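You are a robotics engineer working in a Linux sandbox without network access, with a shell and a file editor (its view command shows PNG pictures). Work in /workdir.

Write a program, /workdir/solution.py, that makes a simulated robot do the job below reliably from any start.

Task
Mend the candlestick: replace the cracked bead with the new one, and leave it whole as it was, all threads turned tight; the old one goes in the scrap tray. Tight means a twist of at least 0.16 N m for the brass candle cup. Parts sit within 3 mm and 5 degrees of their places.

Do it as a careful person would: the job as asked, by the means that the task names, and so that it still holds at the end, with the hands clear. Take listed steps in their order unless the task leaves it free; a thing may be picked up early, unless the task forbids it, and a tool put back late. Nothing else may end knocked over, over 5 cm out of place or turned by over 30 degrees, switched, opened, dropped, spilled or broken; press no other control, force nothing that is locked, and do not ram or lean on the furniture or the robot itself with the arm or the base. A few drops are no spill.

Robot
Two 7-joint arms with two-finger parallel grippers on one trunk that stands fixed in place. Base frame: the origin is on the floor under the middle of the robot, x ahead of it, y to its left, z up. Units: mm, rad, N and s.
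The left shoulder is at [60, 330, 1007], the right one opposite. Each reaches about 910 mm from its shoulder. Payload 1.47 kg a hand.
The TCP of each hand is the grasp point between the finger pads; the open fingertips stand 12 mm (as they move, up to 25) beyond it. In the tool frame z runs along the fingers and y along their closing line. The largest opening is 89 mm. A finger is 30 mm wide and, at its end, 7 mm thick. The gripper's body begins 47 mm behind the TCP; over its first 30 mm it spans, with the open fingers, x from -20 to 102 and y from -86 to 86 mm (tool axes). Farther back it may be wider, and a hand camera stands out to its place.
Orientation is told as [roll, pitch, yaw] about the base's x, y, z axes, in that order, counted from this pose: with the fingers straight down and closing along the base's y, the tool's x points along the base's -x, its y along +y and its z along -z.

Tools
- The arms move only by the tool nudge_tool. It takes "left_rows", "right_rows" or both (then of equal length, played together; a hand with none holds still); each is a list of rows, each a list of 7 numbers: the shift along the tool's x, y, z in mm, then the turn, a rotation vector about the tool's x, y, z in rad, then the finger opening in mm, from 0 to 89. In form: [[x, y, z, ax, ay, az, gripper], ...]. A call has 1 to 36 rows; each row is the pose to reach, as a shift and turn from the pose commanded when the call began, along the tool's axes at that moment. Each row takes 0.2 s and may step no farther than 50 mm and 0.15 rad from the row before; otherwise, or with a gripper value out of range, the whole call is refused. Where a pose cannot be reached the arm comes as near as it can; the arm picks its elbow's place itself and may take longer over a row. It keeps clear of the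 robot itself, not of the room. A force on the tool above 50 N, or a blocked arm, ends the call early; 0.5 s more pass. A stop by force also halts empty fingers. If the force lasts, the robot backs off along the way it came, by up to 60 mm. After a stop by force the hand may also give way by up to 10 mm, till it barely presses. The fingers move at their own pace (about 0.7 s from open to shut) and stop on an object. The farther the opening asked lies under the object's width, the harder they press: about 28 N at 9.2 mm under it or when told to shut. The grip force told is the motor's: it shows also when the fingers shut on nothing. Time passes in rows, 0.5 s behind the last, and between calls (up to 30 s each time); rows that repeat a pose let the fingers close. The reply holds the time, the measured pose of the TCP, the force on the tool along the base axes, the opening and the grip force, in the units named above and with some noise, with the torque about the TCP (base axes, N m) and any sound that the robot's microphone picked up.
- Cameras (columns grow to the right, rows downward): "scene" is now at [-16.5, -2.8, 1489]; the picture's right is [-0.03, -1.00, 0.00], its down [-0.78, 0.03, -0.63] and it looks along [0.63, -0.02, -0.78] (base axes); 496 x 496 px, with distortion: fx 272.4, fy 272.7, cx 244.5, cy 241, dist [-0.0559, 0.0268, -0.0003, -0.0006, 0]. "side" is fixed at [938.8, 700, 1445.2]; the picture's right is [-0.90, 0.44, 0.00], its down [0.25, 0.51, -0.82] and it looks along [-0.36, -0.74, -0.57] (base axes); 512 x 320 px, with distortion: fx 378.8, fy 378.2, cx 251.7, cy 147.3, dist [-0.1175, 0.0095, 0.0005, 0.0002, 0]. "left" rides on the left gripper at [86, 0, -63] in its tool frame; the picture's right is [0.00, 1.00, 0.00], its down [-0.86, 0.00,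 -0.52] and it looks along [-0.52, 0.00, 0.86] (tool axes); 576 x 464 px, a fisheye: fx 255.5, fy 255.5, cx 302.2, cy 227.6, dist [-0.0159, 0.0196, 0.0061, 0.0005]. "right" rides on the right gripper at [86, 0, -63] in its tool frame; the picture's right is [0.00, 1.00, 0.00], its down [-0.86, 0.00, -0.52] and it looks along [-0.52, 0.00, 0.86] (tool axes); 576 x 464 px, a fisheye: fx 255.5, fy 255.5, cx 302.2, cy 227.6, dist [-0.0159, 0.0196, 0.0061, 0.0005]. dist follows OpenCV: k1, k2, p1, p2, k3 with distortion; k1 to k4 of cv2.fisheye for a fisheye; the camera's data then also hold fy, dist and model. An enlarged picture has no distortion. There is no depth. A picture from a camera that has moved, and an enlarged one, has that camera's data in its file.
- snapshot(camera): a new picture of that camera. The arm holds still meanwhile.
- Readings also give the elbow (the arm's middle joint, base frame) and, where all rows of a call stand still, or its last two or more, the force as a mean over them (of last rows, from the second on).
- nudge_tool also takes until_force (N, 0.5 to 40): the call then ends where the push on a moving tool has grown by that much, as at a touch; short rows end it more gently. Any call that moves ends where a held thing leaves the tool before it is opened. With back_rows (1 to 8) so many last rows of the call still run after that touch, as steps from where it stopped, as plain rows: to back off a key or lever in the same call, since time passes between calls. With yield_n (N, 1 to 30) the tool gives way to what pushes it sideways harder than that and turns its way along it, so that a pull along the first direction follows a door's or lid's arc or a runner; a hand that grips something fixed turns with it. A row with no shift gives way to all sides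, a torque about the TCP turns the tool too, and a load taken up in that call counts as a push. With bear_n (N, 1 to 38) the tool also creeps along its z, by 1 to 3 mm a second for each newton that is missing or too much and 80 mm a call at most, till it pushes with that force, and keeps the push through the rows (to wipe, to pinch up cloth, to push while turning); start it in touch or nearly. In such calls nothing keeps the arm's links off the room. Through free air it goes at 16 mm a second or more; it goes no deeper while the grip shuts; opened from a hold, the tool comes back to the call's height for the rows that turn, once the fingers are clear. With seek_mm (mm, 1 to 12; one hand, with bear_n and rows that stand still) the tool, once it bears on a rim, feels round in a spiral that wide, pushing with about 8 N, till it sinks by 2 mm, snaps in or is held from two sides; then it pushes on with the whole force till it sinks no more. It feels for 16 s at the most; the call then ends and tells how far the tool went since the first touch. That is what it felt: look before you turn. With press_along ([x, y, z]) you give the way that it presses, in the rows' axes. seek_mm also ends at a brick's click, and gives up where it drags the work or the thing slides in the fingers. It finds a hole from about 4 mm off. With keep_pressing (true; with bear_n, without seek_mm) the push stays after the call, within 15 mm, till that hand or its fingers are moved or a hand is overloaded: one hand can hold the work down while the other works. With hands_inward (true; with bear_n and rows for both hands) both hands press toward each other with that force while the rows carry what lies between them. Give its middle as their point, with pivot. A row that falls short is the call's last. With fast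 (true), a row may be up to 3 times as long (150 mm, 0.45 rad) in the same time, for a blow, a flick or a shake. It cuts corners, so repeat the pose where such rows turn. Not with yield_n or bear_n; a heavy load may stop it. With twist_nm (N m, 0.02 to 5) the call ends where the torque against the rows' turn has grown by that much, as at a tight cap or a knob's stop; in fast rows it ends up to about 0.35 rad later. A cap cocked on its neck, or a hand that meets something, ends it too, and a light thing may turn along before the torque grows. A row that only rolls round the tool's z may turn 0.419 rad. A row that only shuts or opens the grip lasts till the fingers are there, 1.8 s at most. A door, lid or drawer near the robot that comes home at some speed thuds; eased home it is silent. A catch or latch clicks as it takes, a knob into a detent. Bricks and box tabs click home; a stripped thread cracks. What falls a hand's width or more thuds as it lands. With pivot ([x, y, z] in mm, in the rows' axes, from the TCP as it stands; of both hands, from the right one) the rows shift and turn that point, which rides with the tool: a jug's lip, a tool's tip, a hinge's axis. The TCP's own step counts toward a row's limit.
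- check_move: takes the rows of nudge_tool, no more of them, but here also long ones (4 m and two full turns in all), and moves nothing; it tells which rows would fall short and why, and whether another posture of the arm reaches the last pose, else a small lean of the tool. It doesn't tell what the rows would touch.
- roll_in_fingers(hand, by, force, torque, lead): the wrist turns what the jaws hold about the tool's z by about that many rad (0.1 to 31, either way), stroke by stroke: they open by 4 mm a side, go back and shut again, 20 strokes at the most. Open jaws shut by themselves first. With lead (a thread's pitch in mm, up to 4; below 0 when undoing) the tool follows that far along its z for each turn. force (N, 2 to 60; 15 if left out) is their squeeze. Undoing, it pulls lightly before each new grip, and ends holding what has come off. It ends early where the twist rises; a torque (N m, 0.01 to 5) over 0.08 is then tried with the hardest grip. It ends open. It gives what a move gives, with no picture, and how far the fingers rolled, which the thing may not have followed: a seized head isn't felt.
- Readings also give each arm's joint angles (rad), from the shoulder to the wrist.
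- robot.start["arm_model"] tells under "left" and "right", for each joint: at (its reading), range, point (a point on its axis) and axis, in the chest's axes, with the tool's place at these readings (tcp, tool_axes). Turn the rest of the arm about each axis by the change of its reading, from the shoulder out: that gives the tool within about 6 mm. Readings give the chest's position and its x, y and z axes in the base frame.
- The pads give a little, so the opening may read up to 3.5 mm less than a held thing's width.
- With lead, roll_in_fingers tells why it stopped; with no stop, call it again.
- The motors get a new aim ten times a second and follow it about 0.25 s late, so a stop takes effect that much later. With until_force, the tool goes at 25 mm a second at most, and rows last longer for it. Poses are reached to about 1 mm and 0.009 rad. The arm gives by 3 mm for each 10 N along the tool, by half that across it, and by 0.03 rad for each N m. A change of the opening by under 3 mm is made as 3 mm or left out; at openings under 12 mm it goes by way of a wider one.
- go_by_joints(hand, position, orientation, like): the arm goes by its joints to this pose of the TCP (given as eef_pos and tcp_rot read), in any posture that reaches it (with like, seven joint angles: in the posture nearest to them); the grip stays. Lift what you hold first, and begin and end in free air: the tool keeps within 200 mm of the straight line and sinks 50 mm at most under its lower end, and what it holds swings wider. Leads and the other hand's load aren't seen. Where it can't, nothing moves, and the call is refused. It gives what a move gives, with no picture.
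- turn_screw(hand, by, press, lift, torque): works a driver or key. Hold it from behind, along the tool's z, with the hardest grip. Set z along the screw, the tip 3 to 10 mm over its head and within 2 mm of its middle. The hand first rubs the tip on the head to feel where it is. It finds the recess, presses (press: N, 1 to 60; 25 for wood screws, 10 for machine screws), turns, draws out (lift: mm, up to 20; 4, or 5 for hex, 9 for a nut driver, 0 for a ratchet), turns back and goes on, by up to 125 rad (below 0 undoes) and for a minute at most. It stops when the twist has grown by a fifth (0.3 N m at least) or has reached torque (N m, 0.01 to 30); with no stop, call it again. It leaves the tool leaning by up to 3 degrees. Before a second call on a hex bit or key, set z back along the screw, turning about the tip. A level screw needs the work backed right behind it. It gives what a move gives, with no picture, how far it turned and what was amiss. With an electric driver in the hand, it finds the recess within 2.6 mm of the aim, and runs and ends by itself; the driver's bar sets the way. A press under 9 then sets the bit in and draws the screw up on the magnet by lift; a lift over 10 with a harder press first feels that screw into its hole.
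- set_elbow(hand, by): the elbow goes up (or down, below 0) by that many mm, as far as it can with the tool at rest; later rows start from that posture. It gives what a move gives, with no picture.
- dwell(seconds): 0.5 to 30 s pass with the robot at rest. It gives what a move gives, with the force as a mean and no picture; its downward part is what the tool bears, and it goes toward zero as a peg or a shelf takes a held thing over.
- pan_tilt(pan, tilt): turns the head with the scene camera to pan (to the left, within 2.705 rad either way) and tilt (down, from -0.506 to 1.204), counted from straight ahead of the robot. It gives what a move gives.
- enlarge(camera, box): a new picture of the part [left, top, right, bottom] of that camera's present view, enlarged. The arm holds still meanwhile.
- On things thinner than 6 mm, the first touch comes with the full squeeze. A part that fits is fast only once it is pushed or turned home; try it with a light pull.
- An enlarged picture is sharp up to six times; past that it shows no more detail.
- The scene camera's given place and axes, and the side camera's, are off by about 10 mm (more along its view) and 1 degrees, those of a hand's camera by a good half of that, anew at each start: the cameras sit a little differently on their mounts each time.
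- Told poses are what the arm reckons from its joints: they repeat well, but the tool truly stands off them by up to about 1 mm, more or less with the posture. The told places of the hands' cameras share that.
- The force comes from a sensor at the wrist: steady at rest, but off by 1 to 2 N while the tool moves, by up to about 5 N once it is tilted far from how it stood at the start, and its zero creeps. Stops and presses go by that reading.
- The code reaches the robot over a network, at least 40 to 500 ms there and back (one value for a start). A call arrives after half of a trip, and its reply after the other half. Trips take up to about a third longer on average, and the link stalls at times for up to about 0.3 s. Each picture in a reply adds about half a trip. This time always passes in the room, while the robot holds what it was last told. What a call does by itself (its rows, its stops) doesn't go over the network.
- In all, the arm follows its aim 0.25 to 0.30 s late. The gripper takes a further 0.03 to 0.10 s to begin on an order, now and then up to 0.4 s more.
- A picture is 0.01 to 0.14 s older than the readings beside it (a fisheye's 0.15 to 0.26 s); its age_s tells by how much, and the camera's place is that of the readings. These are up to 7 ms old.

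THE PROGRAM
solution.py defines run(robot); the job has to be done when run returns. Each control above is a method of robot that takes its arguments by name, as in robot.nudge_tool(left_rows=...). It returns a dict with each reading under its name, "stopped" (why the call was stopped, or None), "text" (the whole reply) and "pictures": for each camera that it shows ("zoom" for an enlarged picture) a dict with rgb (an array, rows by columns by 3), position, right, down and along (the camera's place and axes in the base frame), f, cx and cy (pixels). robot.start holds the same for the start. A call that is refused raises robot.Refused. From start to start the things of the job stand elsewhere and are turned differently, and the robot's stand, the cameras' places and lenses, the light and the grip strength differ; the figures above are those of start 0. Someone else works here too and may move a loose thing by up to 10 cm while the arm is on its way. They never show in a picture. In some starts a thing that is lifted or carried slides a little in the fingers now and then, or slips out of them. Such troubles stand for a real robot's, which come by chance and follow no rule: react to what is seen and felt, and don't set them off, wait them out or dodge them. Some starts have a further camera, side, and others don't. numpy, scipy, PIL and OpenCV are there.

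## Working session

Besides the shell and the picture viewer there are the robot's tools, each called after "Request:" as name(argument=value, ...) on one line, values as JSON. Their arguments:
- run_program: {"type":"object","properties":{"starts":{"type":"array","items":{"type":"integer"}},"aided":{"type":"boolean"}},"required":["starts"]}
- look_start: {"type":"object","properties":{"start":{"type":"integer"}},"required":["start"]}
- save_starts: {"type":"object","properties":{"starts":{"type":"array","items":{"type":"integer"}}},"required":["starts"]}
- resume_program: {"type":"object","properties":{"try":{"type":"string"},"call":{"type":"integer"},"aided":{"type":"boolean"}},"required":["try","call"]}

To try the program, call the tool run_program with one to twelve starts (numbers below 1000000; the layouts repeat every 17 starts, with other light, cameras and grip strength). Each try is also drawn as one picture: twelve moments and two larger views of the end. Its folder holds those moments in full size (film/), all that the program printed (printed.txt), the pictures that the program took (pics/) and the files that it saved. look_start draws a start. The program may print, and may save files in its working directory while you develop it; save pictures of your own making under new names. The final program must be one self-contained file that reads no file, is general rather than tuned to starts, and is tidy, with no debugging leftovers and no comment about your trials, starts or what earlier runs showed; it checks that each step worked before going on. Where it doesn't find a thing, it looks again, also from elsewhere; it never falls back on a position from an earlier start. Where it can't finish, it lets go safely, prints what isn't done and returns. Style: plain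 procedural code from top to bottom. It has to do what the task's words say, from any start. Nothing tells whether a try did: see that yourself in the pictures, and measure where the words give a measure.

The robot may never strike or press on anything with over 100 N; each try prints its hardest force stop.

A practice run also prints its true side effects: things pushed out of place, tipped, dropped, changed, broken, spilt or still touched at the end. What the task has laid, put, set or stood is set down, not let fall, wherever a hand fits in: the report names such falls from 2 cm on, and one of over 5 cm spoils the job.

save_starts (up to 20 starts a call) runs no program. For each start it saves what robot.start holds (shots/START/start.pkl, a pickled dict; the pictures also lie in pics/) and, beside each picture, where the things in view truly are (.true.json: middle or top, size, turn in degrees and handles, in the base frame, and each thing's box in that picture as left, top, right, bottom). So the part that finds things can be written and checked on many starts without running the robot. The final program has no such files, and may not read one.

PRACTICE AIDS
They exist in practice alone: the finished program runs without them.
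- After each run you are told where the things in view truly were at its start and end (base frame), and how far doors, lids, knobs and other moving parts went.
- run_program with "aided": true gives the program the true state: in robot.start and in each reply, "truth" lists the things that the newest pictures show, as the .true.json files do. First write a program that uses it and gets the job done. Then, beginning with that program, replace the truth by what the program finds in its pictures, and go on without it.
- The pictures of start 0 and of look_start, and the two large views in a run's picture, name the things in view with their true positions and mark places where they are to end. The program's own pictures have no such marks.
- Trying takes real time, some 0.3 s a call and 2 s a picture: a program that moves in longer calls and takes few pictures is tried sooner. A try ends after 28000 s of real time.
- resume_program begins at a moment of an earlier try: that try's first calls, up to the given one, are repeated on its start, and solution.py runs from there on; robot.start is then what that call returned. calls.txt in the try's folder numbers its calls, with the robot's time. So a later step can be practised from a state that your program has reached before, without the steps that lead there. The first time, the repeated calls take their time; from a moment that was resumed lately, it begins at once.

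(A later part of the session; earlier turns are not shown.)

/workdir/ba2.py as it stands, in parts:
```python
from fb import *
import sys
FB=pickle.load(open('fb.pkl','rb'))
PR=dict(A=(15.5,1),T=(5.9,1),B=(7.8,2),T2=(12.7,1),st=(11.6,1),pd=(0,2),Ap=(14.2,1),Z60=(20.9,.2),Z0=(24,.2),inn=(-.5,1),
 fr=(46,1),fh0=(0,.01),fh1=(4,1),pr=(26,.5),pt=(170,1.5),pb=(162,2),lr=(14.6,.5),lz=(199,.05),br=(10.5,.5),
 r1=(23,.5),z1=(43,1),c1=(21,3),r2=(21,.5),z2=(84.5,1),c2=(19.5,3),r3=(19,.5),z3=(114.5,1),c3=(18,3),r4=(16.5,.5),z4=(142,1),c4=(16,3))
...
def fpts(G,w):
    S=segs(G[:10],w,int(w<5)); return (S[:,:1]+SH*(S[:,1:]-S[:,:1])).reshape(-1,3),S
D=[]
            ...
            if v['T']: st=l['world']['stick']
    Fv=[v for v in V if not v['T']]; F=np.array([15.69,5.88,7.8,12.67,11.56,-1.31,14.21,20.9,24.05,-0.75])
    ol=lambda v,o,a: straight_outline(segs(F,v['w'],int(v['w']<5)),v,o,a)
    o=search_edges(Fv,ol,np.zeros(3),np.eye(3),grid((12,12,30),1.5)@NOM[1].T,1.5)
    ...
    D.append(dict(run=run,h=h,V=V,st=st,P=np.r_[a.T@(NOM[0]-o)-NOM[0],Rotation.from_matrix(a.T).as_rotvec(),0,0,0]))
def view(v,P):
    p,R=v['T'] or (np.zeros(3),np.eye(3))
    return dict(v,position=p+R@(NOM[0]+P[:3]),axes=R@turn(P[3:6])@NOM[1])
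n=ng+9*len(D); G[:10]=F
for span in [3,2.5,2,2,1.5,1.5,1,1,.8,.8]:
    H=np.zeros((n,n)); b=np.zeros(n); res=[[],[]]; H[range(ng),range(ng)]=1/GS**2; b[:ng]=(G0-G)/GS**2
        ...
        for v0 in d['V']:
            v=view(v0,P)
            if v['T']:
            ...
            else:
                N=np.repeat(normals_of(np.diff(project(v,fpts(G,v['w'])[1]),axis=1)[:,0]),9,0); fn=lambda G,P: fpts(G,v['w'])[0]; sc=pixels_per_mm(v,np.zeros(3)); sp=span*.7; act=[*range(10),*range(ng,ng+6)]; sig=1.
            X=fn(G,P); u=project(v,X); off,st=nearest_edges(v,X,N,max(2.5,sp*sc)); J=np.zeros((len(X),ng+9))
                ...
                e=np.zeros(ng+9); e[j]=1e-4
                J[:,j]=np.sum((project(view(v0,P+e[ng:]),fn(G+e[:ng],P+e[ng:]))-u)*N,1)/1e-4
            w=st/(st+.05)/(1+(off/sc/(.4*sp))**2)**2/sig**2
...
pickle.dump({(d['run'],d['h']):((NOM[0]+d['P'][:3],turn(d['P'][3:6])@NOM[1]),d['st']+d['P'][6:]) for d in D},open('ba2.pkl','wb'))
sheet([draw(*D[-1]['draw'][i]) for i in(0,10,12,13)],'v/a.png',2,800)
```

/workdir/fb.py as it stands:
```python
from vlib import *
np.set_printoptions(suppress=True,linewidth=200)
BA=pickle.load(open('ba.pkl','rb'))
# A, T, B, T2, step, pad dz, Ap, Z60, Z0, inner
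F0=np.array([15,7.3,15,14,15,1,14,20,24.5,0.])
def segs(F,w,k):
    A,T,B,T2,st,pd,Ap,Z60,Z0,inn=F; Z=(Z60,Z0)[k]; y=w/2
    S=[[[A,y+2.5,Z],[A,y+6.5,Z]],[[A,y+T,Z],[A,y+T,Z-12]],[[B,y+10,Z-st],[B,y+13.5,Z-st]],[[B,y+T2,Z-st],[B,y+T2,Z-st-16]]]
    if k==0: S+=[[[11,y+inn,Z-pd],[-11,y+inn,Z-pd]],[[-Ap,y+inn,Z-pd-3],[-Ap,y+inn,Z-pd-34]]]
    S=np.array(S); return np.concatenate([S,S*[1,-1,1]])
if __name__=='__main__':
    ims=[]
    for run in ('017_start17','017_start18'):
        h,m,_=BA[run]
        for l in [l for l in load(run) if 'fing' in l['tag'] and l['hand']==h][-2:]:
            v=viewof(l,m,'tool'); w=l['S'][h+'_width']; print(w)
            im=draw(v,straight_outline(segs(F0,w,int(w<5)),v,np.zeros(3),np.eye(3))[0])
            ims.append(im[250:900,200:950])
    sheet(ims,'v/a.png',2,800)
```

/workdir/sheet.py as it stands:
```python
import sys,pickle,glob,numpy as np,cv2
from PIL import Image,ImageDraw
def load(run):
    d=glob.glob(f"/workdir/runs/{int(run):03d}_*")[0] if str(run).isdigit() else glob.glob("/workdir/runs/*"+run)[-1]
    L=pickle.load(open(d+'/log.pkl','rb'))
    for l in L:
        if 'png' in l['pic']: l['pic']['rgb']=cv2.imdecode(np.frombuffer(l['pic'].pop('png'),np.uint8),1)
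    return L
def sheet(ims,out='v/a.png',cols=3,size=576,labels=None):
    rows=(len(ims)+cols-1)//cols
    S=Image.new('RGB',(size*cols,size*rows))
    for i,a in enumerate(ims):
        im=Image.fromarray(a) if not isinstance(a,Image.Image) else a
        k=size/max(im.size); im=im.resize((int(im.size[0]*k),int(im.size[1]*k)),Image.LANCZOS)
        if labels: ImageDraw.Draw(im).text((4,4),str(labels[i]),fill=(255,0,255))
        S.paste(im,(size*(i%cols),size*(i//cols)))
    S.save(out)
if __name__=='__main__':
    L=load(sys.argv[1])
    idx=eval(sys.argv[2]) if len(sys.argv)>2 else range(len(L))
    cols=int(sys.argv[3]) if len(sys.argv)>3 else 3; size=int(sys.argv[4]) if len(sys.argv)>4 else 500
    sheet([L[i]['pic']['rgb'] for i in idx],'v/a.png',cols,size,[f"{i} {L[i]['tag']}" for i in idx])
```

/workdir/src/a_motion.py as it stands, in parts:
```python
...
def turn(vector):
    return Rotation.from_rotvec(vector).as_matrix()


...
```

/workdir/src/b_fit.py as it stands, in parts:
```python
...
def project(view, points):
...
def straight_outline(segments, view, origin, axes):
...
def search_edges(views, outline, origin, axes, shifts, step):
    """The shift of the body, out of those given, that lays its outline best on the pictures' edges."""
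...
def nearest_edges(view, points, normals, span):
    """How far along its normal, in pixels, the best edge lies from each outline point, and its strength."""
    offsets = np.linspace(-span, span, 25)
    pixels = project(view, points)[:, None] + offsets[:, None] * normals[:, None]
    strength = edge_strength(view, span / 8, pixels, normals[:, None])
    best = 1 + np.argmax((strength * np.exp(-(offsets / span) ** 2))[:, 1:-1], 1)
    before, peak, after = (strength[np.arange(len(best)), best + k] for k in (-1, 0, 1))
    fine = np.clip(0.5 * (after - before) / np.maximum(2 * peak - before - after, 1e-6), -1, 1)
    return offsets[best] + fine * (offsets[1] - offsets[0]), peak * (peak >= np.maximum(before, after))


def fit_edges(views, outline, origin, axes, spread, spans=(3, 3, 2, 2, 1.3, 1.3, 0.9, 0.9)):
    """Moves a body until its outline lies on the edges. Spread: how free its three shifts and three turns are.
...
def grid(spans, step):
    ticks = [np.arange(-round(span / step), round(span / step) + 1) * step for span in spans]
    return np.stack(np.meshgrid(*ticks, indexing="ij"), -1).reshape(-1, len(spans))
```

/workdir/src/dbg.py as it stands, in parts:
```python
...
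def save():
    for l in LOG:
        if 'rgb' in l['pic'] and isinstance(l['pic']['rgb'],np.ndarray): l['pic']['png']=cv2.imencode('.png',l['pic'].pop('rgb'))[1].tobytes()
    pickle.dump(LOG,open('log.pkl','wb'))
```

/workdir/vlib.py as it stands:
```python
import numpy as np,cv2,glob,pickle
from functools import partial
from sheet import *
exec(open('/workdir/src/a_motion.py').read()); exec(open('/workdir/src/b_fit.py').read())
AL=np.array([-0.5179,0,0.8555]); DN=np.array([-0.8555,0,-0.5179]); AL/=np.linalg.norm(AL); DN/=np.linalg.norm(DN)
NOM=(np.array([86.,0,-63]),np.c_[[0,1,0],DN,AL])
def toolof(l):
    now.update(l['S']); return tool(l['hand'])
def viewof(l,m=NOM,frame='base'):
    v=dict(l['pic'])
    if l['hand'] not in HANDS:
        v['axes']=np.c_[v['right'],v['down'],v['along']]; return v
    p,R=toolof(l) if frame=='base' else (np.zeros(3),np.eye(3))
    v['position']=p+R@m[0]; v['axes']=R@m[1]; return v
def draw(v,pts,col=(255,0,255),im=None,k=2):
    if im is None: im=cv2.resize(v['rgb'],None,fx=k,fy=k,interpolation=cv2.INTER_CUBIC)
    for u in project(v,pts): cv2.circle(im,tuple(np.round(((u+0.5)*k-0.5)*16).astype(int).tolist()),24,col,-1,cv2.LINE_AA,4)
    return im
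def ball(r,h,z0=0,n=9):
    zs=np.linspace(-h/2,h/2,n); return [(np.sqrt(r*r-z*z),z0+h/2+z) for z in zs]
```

View /workdir/v/a.png

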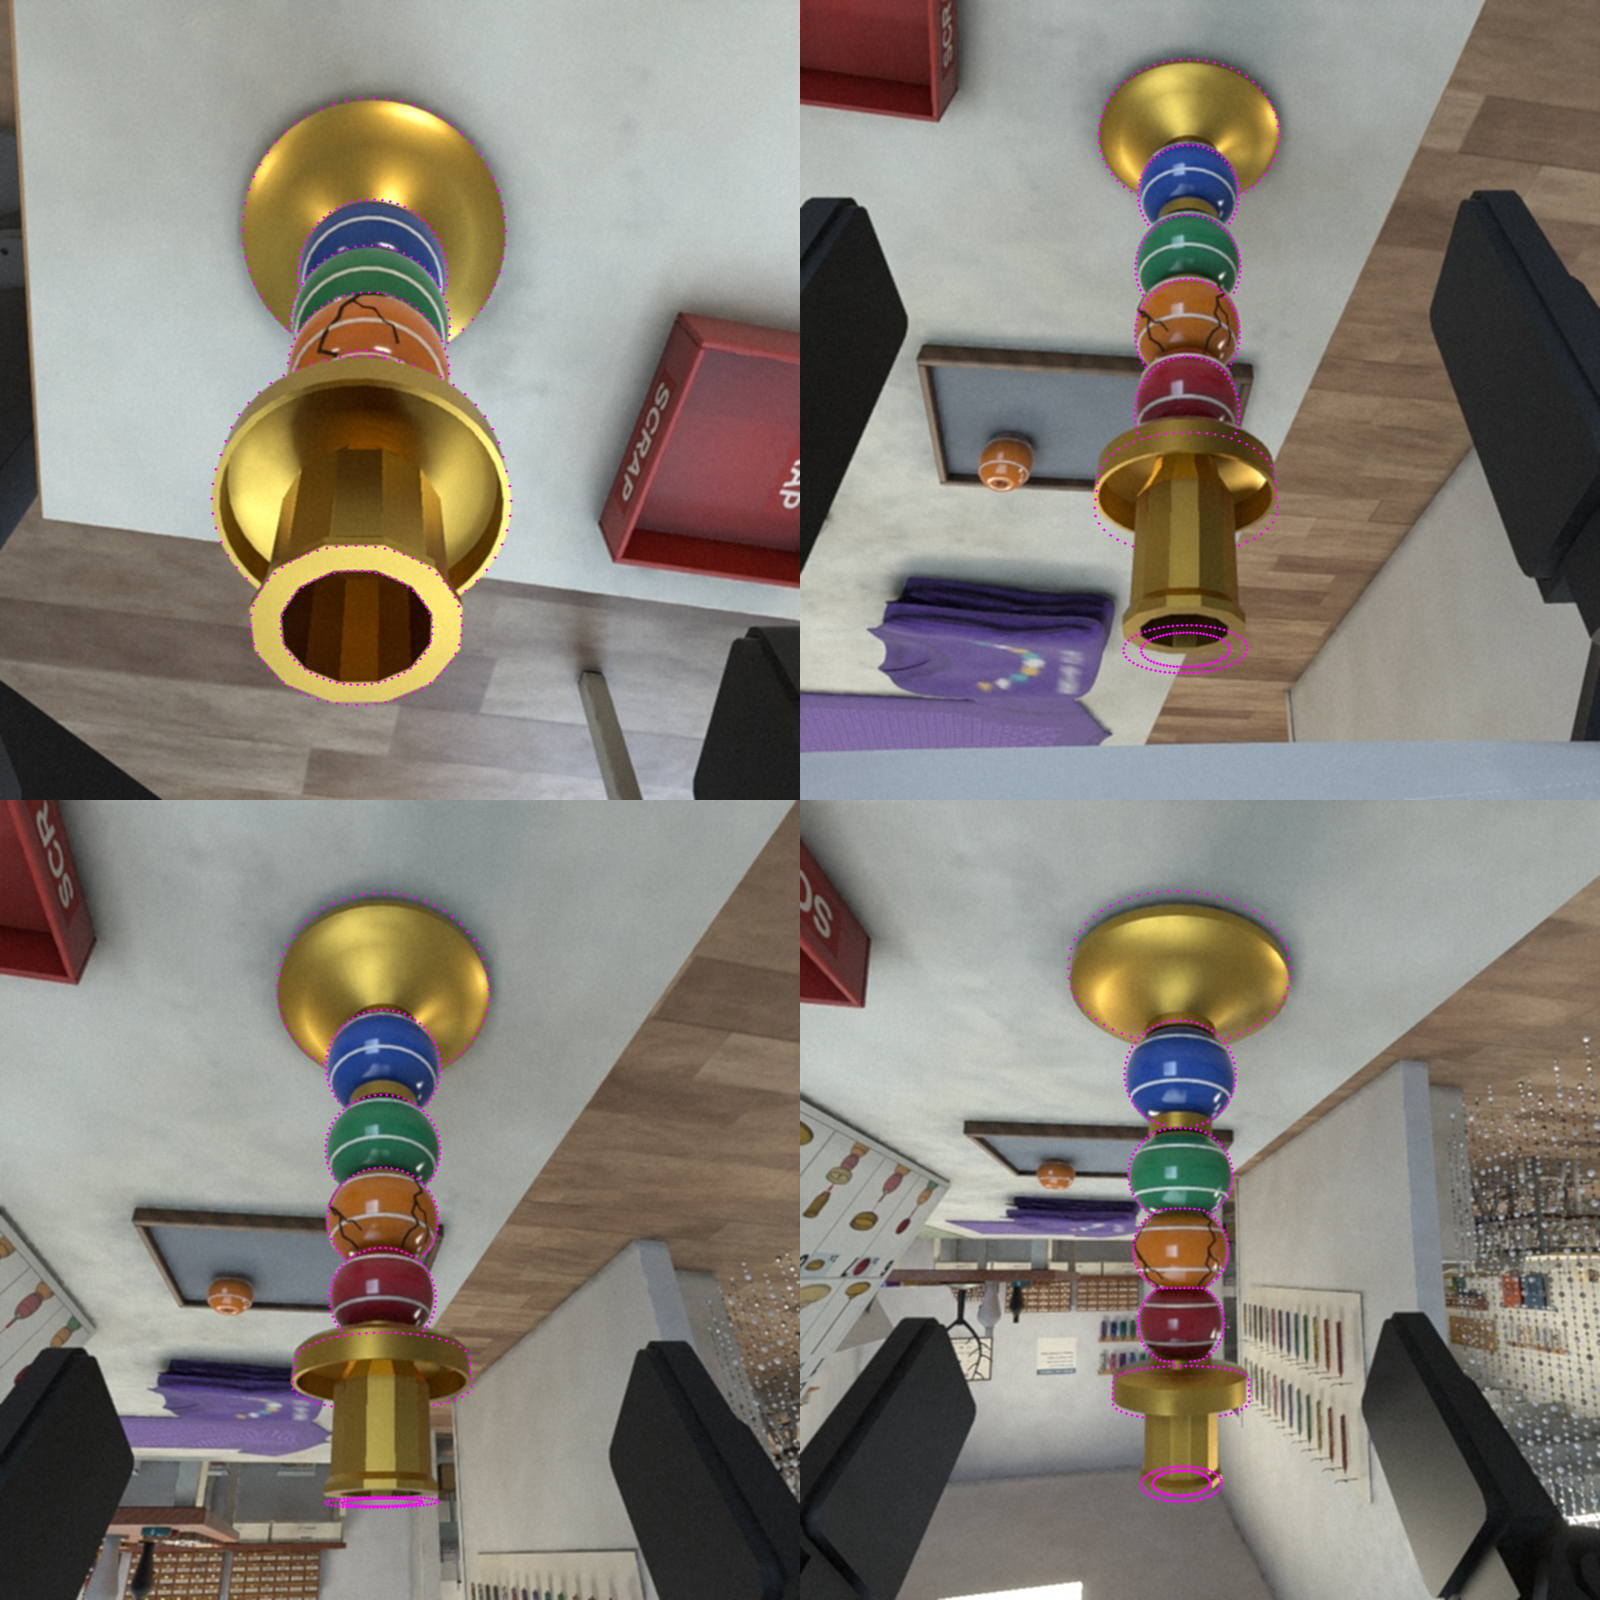

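```bash
cd /workdir && python3 - <<'E'
s=open('ba2.py').read()
s=s.replace("inn=(-.5,1),\n","inn=(0,.3),w0=(-1.8,2),fs=(1,FS),\n").replace("import sys","import sys\nFS=float(sys.argv[1])")
s=s.replace("S=segs(G[:10],w,int(w<5))","S=segs(G[:10],w if w>5 else G[10],int(w<5))")
s=s.replace("def view(v,P):","def view(v,P,G):").replace("axes=R@turn(P[3:6])@NOM[1])","axes=R@turn(P[3:6])@NOM[1],f=v['f']*G[11])")
s=s.replace("v=view(v0,P)","v=view(v0,P,G)").replace("view(v0,P+e[ng:])","view(v0,P+e[ng:],G+e[:ng])").replace("act=[*range(10),","act=[*range(12),")
s=s.replace("F=np.array([15.69,5.88,7.8,12.67,11.56,-1.31,14.21,20.9,24.05,-0.75])","F=np.array([15.5,7,7.8,14,11.,-0.5,14.5,20.9,24.05,0])").replace("segs(F,v['w'],int","segs(F,v['w'] if v['w']>5 else -1.8,int")
s=s.replace("[3,2.5,2,2,1.5,1.5,1,1,.8,.8]","[3,3,3,2.5,2.5,2,2,2,1.5,1.5,1,1,.8,.8]").replace("T=(5.9,1)","T=(7,1)").replace("T2=(12.7,1)","T2=(14,1)").replace("fr=(46,1)","fr=(46,.3)").replace("pr=(26,.5)","pr=(26,.2)")
s=s.replace("sig=3.","sig=3. if k<6 else 1.5")
open('ba2.py','w').write(s)
E
export OMP_NUM_THREADS=1 OPENBLAS_NUM_THREADS=1; timeout 250 python3 ba2.py 0.03;  timeout 250 python3 ba2.py 0.00001
```

```text
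{'A': 14.43, 'T': 7.86, 'B': 6.11, 'T2': 15.02, 'st': 9.08, 'pd': 0.04, 'Ap': 15.23, 'Z60': 20.62, 'Z0': 23.99, 'inn': 0.29, 'w0': -3.31, 'fs': 1.0, 'fr': 45.85, 'fh0': 0.0, 'fh1': 5.93, 'pr': 25.59, 'pt': 167.28, 'pb': 160.12, 'lr': 15.2, 'lz': 198.98, 'br': 10.83, 'r1': 22.93, 'z1': 42.83, 'c1': 21.34, 'r2': 21.14, 'z2': 83.65, 'c2': 17.16, 'r3': 19.01, 'z3': 113.21, 'c3': 16.1, 'r4': 16.24, 'z4': 142.65, 'c4': 14.73} 0.25 0.62
017_start17 left [  6.36  -7.56 -13.14] [-7.5 11.4  5.4] [-0.39  0.35 -0.23]
017_start18 left [ 3.35  6.46 -3.87] [ 8.8 14.7 -1.7] [-0.47 -0.1  -0.4 ]
017_start20 right [ 3.4  -5.27 -6.11] [-2.3 12.1 -2. ] [-0.39 -0.02 -0.44]
017_start26 right [2.82 3.59 9.83] [-12.5   5.3  -4. ] [ 0.94  0.46 -0.45]
017_start21 right [11.34  6.45 -7.24] [-0.5 -1.5 -1.9] [ 0.42  0.08 -0.67]
017_start22 left [-3.62  1.77 10.71] [-8.1 -3.8 -1.7] [-0.73  0.3  -0.58]
018_start34 left [-6.48  5.3   5.38] [-12.5   1.6   4.2] [-0.5  -0.02 -0.8 ]
{'A': 14.46, 'T': 7.82, 'B': 6.16, 'T2': 14.96, 'st': 9.07, 'pd': 0.02, 'Ap': 15.23, 'Z60': 20.62, 'Z0': 23.99, 'inn': 0.28, 'w0': -3.24, 'fs': 1.0, 'fr': 45.87, 'fh0': 0.0, 'fh1': 6.04, 'pr': 25.77, 'pt': 166.85, 'pb': 160.87, 'lr': 15.18, 'lz': 198.98, 'br': 10.83, 'r1': 22.96, 'z1': 42.94, 'c1': 20.74, 'r2': 21.13, 'z2': 83.71, 'c2': 17.28, 'r3': 19.0, 'z3': 113.26, 'c3': 16.35, 'r4': 16.34, 'z4': 142.68, 'c4': 14.42} 0.25 0.62
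017_start17 left [  6.22  -7.53 -12.75] [-7.4 10.9  5.5] [-0.39  0.36 -0.23]
017_start18 left [ 3.22  6.44 -3.52] [ 8.7 14.1 -1.7] [-0.47 -0.1  -0.4 ]
017_start20 right [ 3.26 -5.28 -5.73] [-2.2 11.5 -2.1] [-0.38 -0.02 -0.42]
017_start26 right [ 2.69  3.58 10.15] [-12.6   4.8  -4. ] [ 0.94  0.46 -0.42]
017_start21 right [11.17  6.4  -6.86] [-0.6 -2.  -2.3] [ 0.42  0.07 -0.66]
017_start22 left [-3.75  1.78 11.02] [-7.9 -4.2 -1.7] [-0.74  0.31 -0.58]
018_start34 left [-6.58  5.27  5.7 ] [-12.6   0.9   4. ] [-0.49 -0.03 -0.75]
```

```bash
cd /workdir && python3 -c "
from PIL import Image
im=Image.open('v/a.png'); a=im.crop((1000,30,1400,700)); b=im.crop((200,870,600,1540)); c=im.crop((1000,870,1400,1540))
S=Image.new('RGB',(1200,670)); [S.paste(x,(400*i,0)) for i,x in enumerate((a,b,c))]; S.resize((1560,871),Image.LANCZOS).save('v/a.png')"
```

```text
(no output)
```

View /workdir/v/a.png

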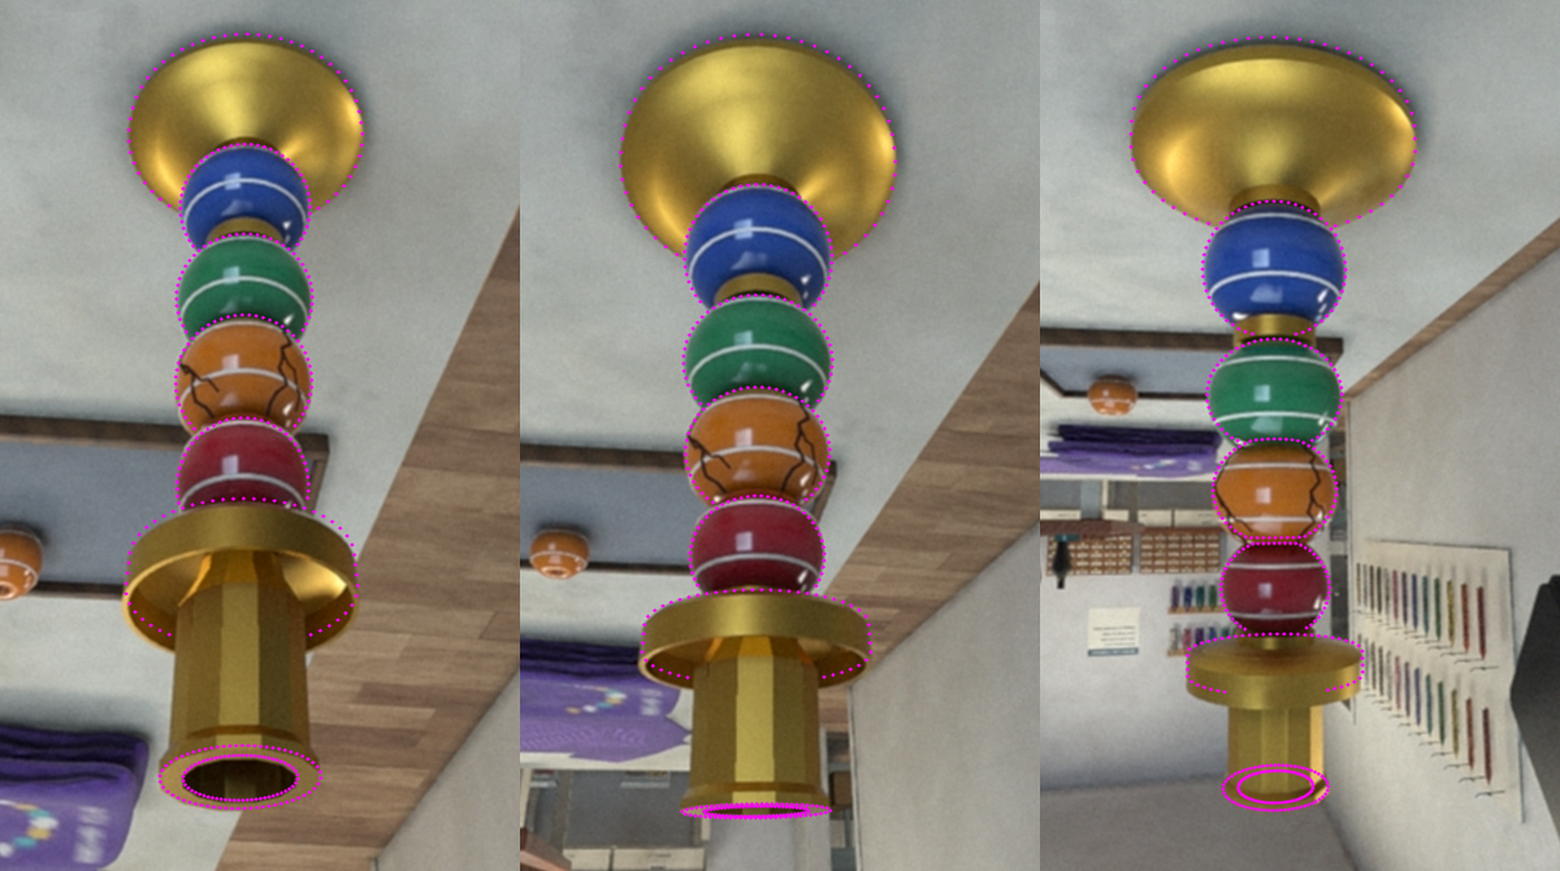

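```bash
cd /workdir && python3 - <<'E'
s=open('src/b_fit.py').read()
s=s.replace("""    best = 1 + np.argmax((strength * np.exp(-(offsets / span) ** 2))[:, 1:-1], 1)
""","""    peaks = strength[:, 1:-1] * (strength[:, 1:-1] >= np.maximum(strength[:, :-2], strength[:, 2:]))
    best = 1 + np.argmax(peaks / (peaks + 0.1) * np.exp(-(offsets[1:-1] / span) ** 2), 1)
""")
open('src/b_fit.py','w').write(s)
s=open('ba2.py').read()
s=s.replace("w0=(-1.8,2)","w0=(-3.2,1)").replace("else -1.8,int","else -3.2,int").replace("F=np.array([15.5,7,7.8,14,11.,-0.5,14.5,20.9,24.05,0])","F=np.array([14.5,7.8,6.2,15,9.07,0,15.2,20.6,24.0,0.28])")
s=s.replace("fh0=(0,.01),fh1=(4,1)","fh0=(1,2),fh1=(4.5,1)").replace("pr=(26,.2),pt=(170,1.5),pb=(162,2),lr=(14.6,.5),lz=(199,.05),br=(10.5,.5)","pr=(25.8,.3),pt=(170,.1),pb=(162,1),lr=(15,.5),lz=(199,.05),br=(10.7,.5)")
s=s.replace("[3,3,3,2.5,2.5,2,2,2,1.5,1.5,1,1,.8,.8]","[2,2,2,1.5,1.5,1.5,1,1,1,1,.8,.8,.8,.8]")
s=s.replace("sheet([draw(*D[-1]['draw'][i]) for i in(0,10,12,13)],'v/a.png',2,800)","Image.fromarray(np.hstack([draw(*D[-1]['draw'][i])[30:1100,300:830] for i in(0,10,12,13)])).resize((1696,856),Image.LANCZOS).save('v/a.png')")
open('ba2.py','w').write(s)
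E
export OMP_NUM_THREADS=1 OPENBLAS_NUM_THREADS=1; timeout 250 python3 ba2.py 0.00001
```

```text
{'A': 14.61, 'T': 7.8, 'B': 6.3, 'T2': 14.94, 'st': 9.06, 'pd': -0.06, 'Ap': 15.14, 'Z60': 20.58, 'Z0': 23.94, 'inn': 0.29, 'w0': -3.21, 'fs': 1.0, 'fr': 45.9, 'fh0': 2.58, 'fh1': 6.14, 'pr': 25.98, 'pt': 170.02, 'pb': 161.7, 'lr': 15.21, 'lz': 198.97, 'br': 10.85, 'r1': 22.96, 'z1': 43.21, 'c1': 20.29, 'r2': 21.11, 'z2': 83.89, 'c2': 17.46, 'r3': 18.94, 'z3': 113.35, 'c3': 17.21, 'r4': 16.2, 'z4': 142.62, 'c4': 14.52} 0.25 0.58
017_start17 left [  6.39  -7.48 -12.7 ] [-6.8 10.1  5.4] [-0.39  0.42 -0.39]
017_start18 left [ 3.4   6.47 -3.43] [ 8.8 13.1 -1.4] [-0.46 -0.11 -0.48]
017_start20 right [ 3.46 -5.22 -5.68] [-2.3 10.5 -1.4] [-0.4  -0.04 -0.49]
017_start26 right [ 2.87  3.51 10.27] [-12.4   3.7  -4.9] [ 0.94  0.43 -0.54]
017_start21 right [11.39  6.4  -6.8 ] [-0.5 -3.  -2.3] [ 0.42  0.08 -0.72]
017_start22 left [-3.58  1.78 11.08] [-8.  -5.2 -1.6] [-0.74  0.32 -0.66]
018_start34 left [-6.44  5.27  5.76] [-12.5   0.3   3.9] [-0.49 -0.02 -0.84]
```

View /workdir/v/a.png

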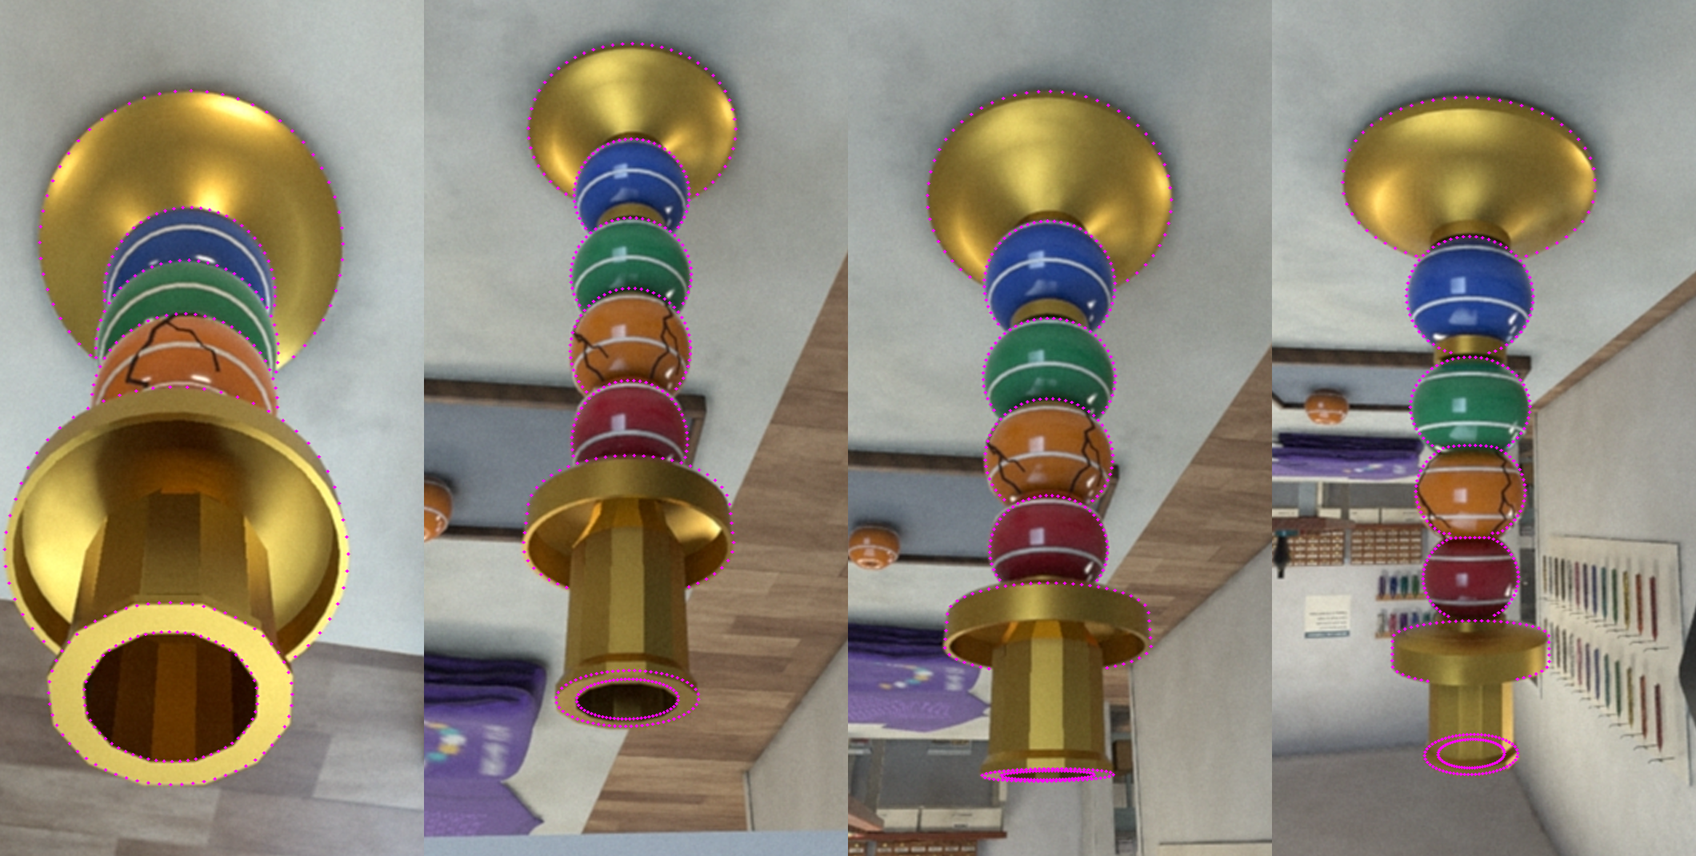

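```bash
cd /workdir && cat > t2.py <<'E'
from vlib import *
np.set_printoptions(suppress=True,linewidth=200)
B2=pickle.load(open('ba2.pkl','rb'))
FING=np.array([[[14.6,2.5,20.05],[14.6,7,20.05]],[[14.6,7.8,20],[14.6,7.8,2]],[[6.3,11.5,11],[6.3,14.5,11]],[[6.3,14.94,11],[6.3,14.94,-6]],[[12,.29,20.1],[-12,.29,20.1]],[[-15.15,.29,17],[-15.15,.29,-15]]])
def fo(v,o,a):
    S=FING+[0,v['w']/2,0]; return straight_outline(np.concatenate([S,S*[1,-1,1]]),v,o,a)
def sph(r,z,h): return [(r*np.sqrt(1-(s/(.89*r))**2),z+s) for s in np.linspace(-h/2,h/2,9)]
STICK=[([(45.9,2.6),(45.9,6.1)],True),(sph(23,43,34),True),(sph(21,84.3,31),True),(sph(19,114,29),True),([(26,161.7),(26,170)],True),([(15.2,199)],True),([(10.85,199)],False)]
ol=partial(turned_outline,STICK)
for (run,h),(m,st) in B2.items():
    A=load(run); V=[]
    for l in A:
        if l['hand']==h and 'fing60' in l['tag']:
            v=viewof(l,NOM,'tool'); v['w']=l['S'][h+'_width']; V.append(v)
    for Vs in ([V[0]],V[:2]):
        o=search_edges(Vs,fo,np.zeros(3),np.eye(3),grid((12,12,30),1.5)@NOM[1].T,1.5)
        o,a,q=fit_edges(Vs,fo,o,np.eye(3),np.array([9,9,9,.008,.008,.008]),(2,2,1.5,1.5,1,1,.7,.7))
        m2=(a.T@(NOM[0]-o),a.T@NOM[1])
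        L=[l for l in A if 'stick' in l['tag']]; L=L[:4] if len(L)==4 else [L[0],L[3],L[6]]; E=[];Q=[]
        for sub in ([0],[1],[2],[0,1],[0,2]):
            W=[viewof(L[i],m2) for i in sub]
            p,a,qq=fit_edges(W,ol,st+[0,0,0],np.eye(3),np.array([9,9,9,.003,.003,0]),(2,1.5,1,1,.8)); E.append((p+a@[0,0,171]-st-[0,0,171]).round(2).tolist()); Q.append(qq)
        print(run,len(Vs),round(q,2),(m2[0]-m[0]).round(1),(Rotation.from_matrix(m2[1]@m[1].T).as_rotvec()*1000).round(0),E,np.round(min(Q),2))
E
export OMP_NUM_THREADS=1 OPENBLAS_NUM_THREADS=1; time timeout 250 python3 t2.py
```

```text
017_start17 1 0.99 [ 0.8 -0.2  0.3] [-0. -9. -2.] [[0.01, -0.08, 0.05], [-0.38, 0.01, 0.38], [-0.17, 0.47, 0.27], [-0.12, 0.04, 0.7], [-0.09, 0.19, 0.56]] 0.25
017_start17 2 0.98 [ 0.7 -0.3  0.3] [-2. -8. -2.] [[-0.04, -0.33, 0.39], [-0.49, -0.09, 0.23], [-0.21, 0.33, 0.34], [-0.09, -0.04, 0.71], [-0.07, -0.05, 0.81]] 0.31
017_start18 1 0.99 [ 1.  -0.5  0.5] [ -4. -12.  -2.] [[0.28, -0.39, 0.31], [-0.4, -0.19, 0.17], [-0.17, 0.36, 0.19], [0.13, -0.03, 0.82], [0.19, -0.21, 0.55]] 0.22
017_start18 2 0.99 [ 0.8 -0.4  0.4] [ -3. -11.  -2.] [[0.29, -0.35, 0.47], [-0.19, -0.14, 0.66], [-0.2, 0.38, 0.41], [0.14, -0.03, 0.94], [0.18, -0.18, 0.69]] 0.23
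017_start20 1 0.96 [0.8 0.4 0.2] [ 1. -9.  2.] [[0.19, -0.21, 0.47], [-0.02, -0.21, 0.85], [-0.39, 0.12, 0.41], [-0.01, -0.18, 0.77], [-0.06, -0.04, 0.77]] 0.53
017_start20 2 0.95 [0.6 0.4 0.1] [ 1. -8.  3.] [[0.3, -0.24, 0.35], [-0.03, -0.27, 0.76], [-0.36, 0.1, 0.43], [0.0, -0.18, 0.73], [-0.08, -0.04, 0.73]] 0.58
017_start26 1 0.99 [0.  1.1 0. ] [ 7. -3.  7.] [[0.21, -0.37, -0.2], [-0.61, -0.33, -0.27], [-0.15, 0.33, 0.15], [-0.22, 0.03, 0.39], [-0.08, 0.03, 0.32]] 0.47
017_start26 2 0.98 [-0.1  1.  -0.1] [ 6. -2.  6.] [[0.3, -0.39, -0.22], [-0.56, -0.3, -0.19], [-0.28, 0.36, 0.04], [-0.19, 0.01, 0.36], [-0.08, 0.06, 0.34]] 0.53
017_start21 1 0.98 [-0.2  0.4 -0.8] [1. 3. 3.] [[-0.34, 0.41, 1.02], [0.26, 0.53, 0.86], [0.33, -0.3, 1.02], [0.02, 0.24, 0.42], [-0.03, 0.06, 0.38]] 0.63
017_start21 2 0.98 [-0.2  0.5 -0.8] [1. 3. 3.] [[-0.35, 0.4, 1.01], [0.26, 0.54, 0.86], [0.33, -0.29, 1.01], [0.01, 0.23, 0.41], [-0.04, 0.07, 0.39]] 0.62
017_start22 1 0.97 [-0.3  0.5 -0.9] [3. 4. 4.] [[0.04, 0.22, 0.59], [0.13, 0.3, 0.35], [0.13, -0.17, 0.39], [0.09, 0.21, 0.45], [0.13, -0.08, 0.3]] 0.66
017_start22 2 0.96 [-0.3  0.4 -0.8] [2. 4. 3.] [[0.11, 0.17, 0.58], [0.08, 0.23, 0.35], [0.06, -0.12, 0.38], [0.13, 0.2, 0.51], [0.13, -0.09, 0.37]] 0.64
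018_start34 1 0.96 [ 0.   0.6 -0.7] [6. 0. 2.] [[-0.24, 0.04, 0.62], [-0.06, 0.3, 0.31], [-0.05, 0.03, 0.13], [0.0, 0.15, 0.59], [-0.15, -0.11, 0.37]] 0.48
018_start34 2 0.78 [ 0.   0.5 -0.5] [ 4. -1.  2.] [[-0.23, -0.05, 0.51], [-0.17, 0.27, 0.21], [-0.08, 0.15, 0.03], [-0.04, 0.07, 0.56], [-0.19, -0.1, 0.36]] 0.54
real	0m9.868s
user	0m9.272s
sys	0m0.876s
```

```bash
cd /workdir && cat > t3.py <<'E'
from vlib import *
import json
np.set_printoptions(suppress=True,linewidth=200)
B2=pickle.load(open('ba2.pkl','rb'))
def stats(name,v,P,r,out):
    e=v['axes']; pts=np.array(P)+np.array([r*np.sqrt(k/40)*(np.cos(2.4*k)*e[:,0]+np.sin(2.4*k)*e[:,1]) for k in range(40)])
    rgb=v['rgb'].astype(np.float32); hsv=cv2.cvtColor(rgb/255,cv2.COLOR_RGB2HSV)
    pale=(hsv[...,1]<0.2)&(hsv[...,2]>0.4); g=np.median(rgb[pale],0); hsv=cv2.cvtColor(rgb/g*0.7,cv2.COLOR_RGB2HSV)
    u=np.round(project(v,pts)).astype(int); s=hsv[u[:,1],u[:,0]]; s[:,0]=(s[:,0]+60)%360-60
    out.setdefault(name,[]).append(np.r_[np.percentile(s,[15,50,85],axis=0).T.ravel(),g])
out={}
for (run,h),(m,st) in B2.items():
    A=load(run)
    for l in A:
        if l['hand']==h and 'stick' in l['tag']:
            v=viewof(l,m); d=v['position']-st; d[2]=0; d/=np.linalg.norm(d)
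            stats('foot',v,st+d*35+[0,0,10],7,out); stats('cup',v,st+[0,0,195],12,out); stats('pan',v,st+d*20+[0,0,166],4,out)
            stats('blue',v,st+d*21+[0,0,45],2,out); stats('green',v,st+d*20+[0,0,86],2,out)
        if 'bead' in l['tag']:
            T=[t for t in l['truth'] if t['name']=='new bead'][0]; FB=pickle.load(open('fb.pkl','rb'))
            stats('orange',viewof(l,FB[(run,'left')]),T['centre'],14,out)
        if l['hand']=='scene' and 'dist' not in l['pic']:
            for t in l['truth']:
                if t['name'] in('new bead','scrap tray','red glass bead','blue glass bead','green glass bead') and 'box' in t:
                    b=t['box']; v=dict(viewof(l),position=np.zeros(3),axes=np.eye(3),f=1,cx=0,cy=0)
                    stats('S '+t['name'],v,[(b[0]+b[2])/2,(b[1]+b[3])/2,1],(b[2]-b[0])*.25,out)
for k,a in out.items():
    a=np.array(a); print(k,len(a),'\n  min',a.min(0).round(2),'\n  max',a.max(0).round(2))
sheet([[l for l in load(r) if l['hand']=='scene'][1]['pic']['rgb'] for r,h in list(B2)[:6]],'v/a.png',3,560)
E
python3 t3.py
```

```text
foot 38 
  min [ 38.28  38.92  39.51   0.46   0.49   0.51   0.42   0.43   0.46 148.   157.   154.  ] 
  max [ 47.77  48.43  49.61   0.68   0.69   0.7    1.08   1.1    1.11 197.   207.   212.  ]
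cup 38 
  min [ 20.22  29.77  38.61   0.05   0.56   0.62   0.15   0.22   0.45 148.   157.   154.  ] 
  max [ 40.63  43.22  47.26   0.69   1.     1.     0.51   0.63   1.03 197.   207.   212.  ]
pan 38 
  min [ 24.03  26.28  30.78   0.56   0.6    0.67   0.19   0.21   0.26 148.   157.   154.  ] 
  max [ 39.87  43.32  46.     0.94   0.99   1.     0.63   0.68   0.78 197.   207.   212.  ]
blue 38 
  min [ 38.29  38.59  38.97   0.05   0.42   0.47   0.36   0.39   0.41 148.   157.   154.  ] 
  max [225.48 226.89 231.44   0.84   0.85   0.86   0.7    0.71   0.78 197.   207.   212.  ]
green 38 
  min [ 38.11  38.58  38.97   0.22   0.3    0.41   0.28   0.31   0.34 148.   157.   154.  ] 
  max [156.24 157.67 222.34   0.83   0.84   0.86   0.7    0.72   0.74 197.   207.   212.  ]
orange 12 
  min [ 16.06  25.51  26.54   0.51   0.78   0.82   0.71   0.77   0.81  87.    95.   104.  ] 
  max [ 24.47  26.44  27.58   0.76   0.83   0.88   1.26   1.35   1.4  165.   161.   150.  ]
```

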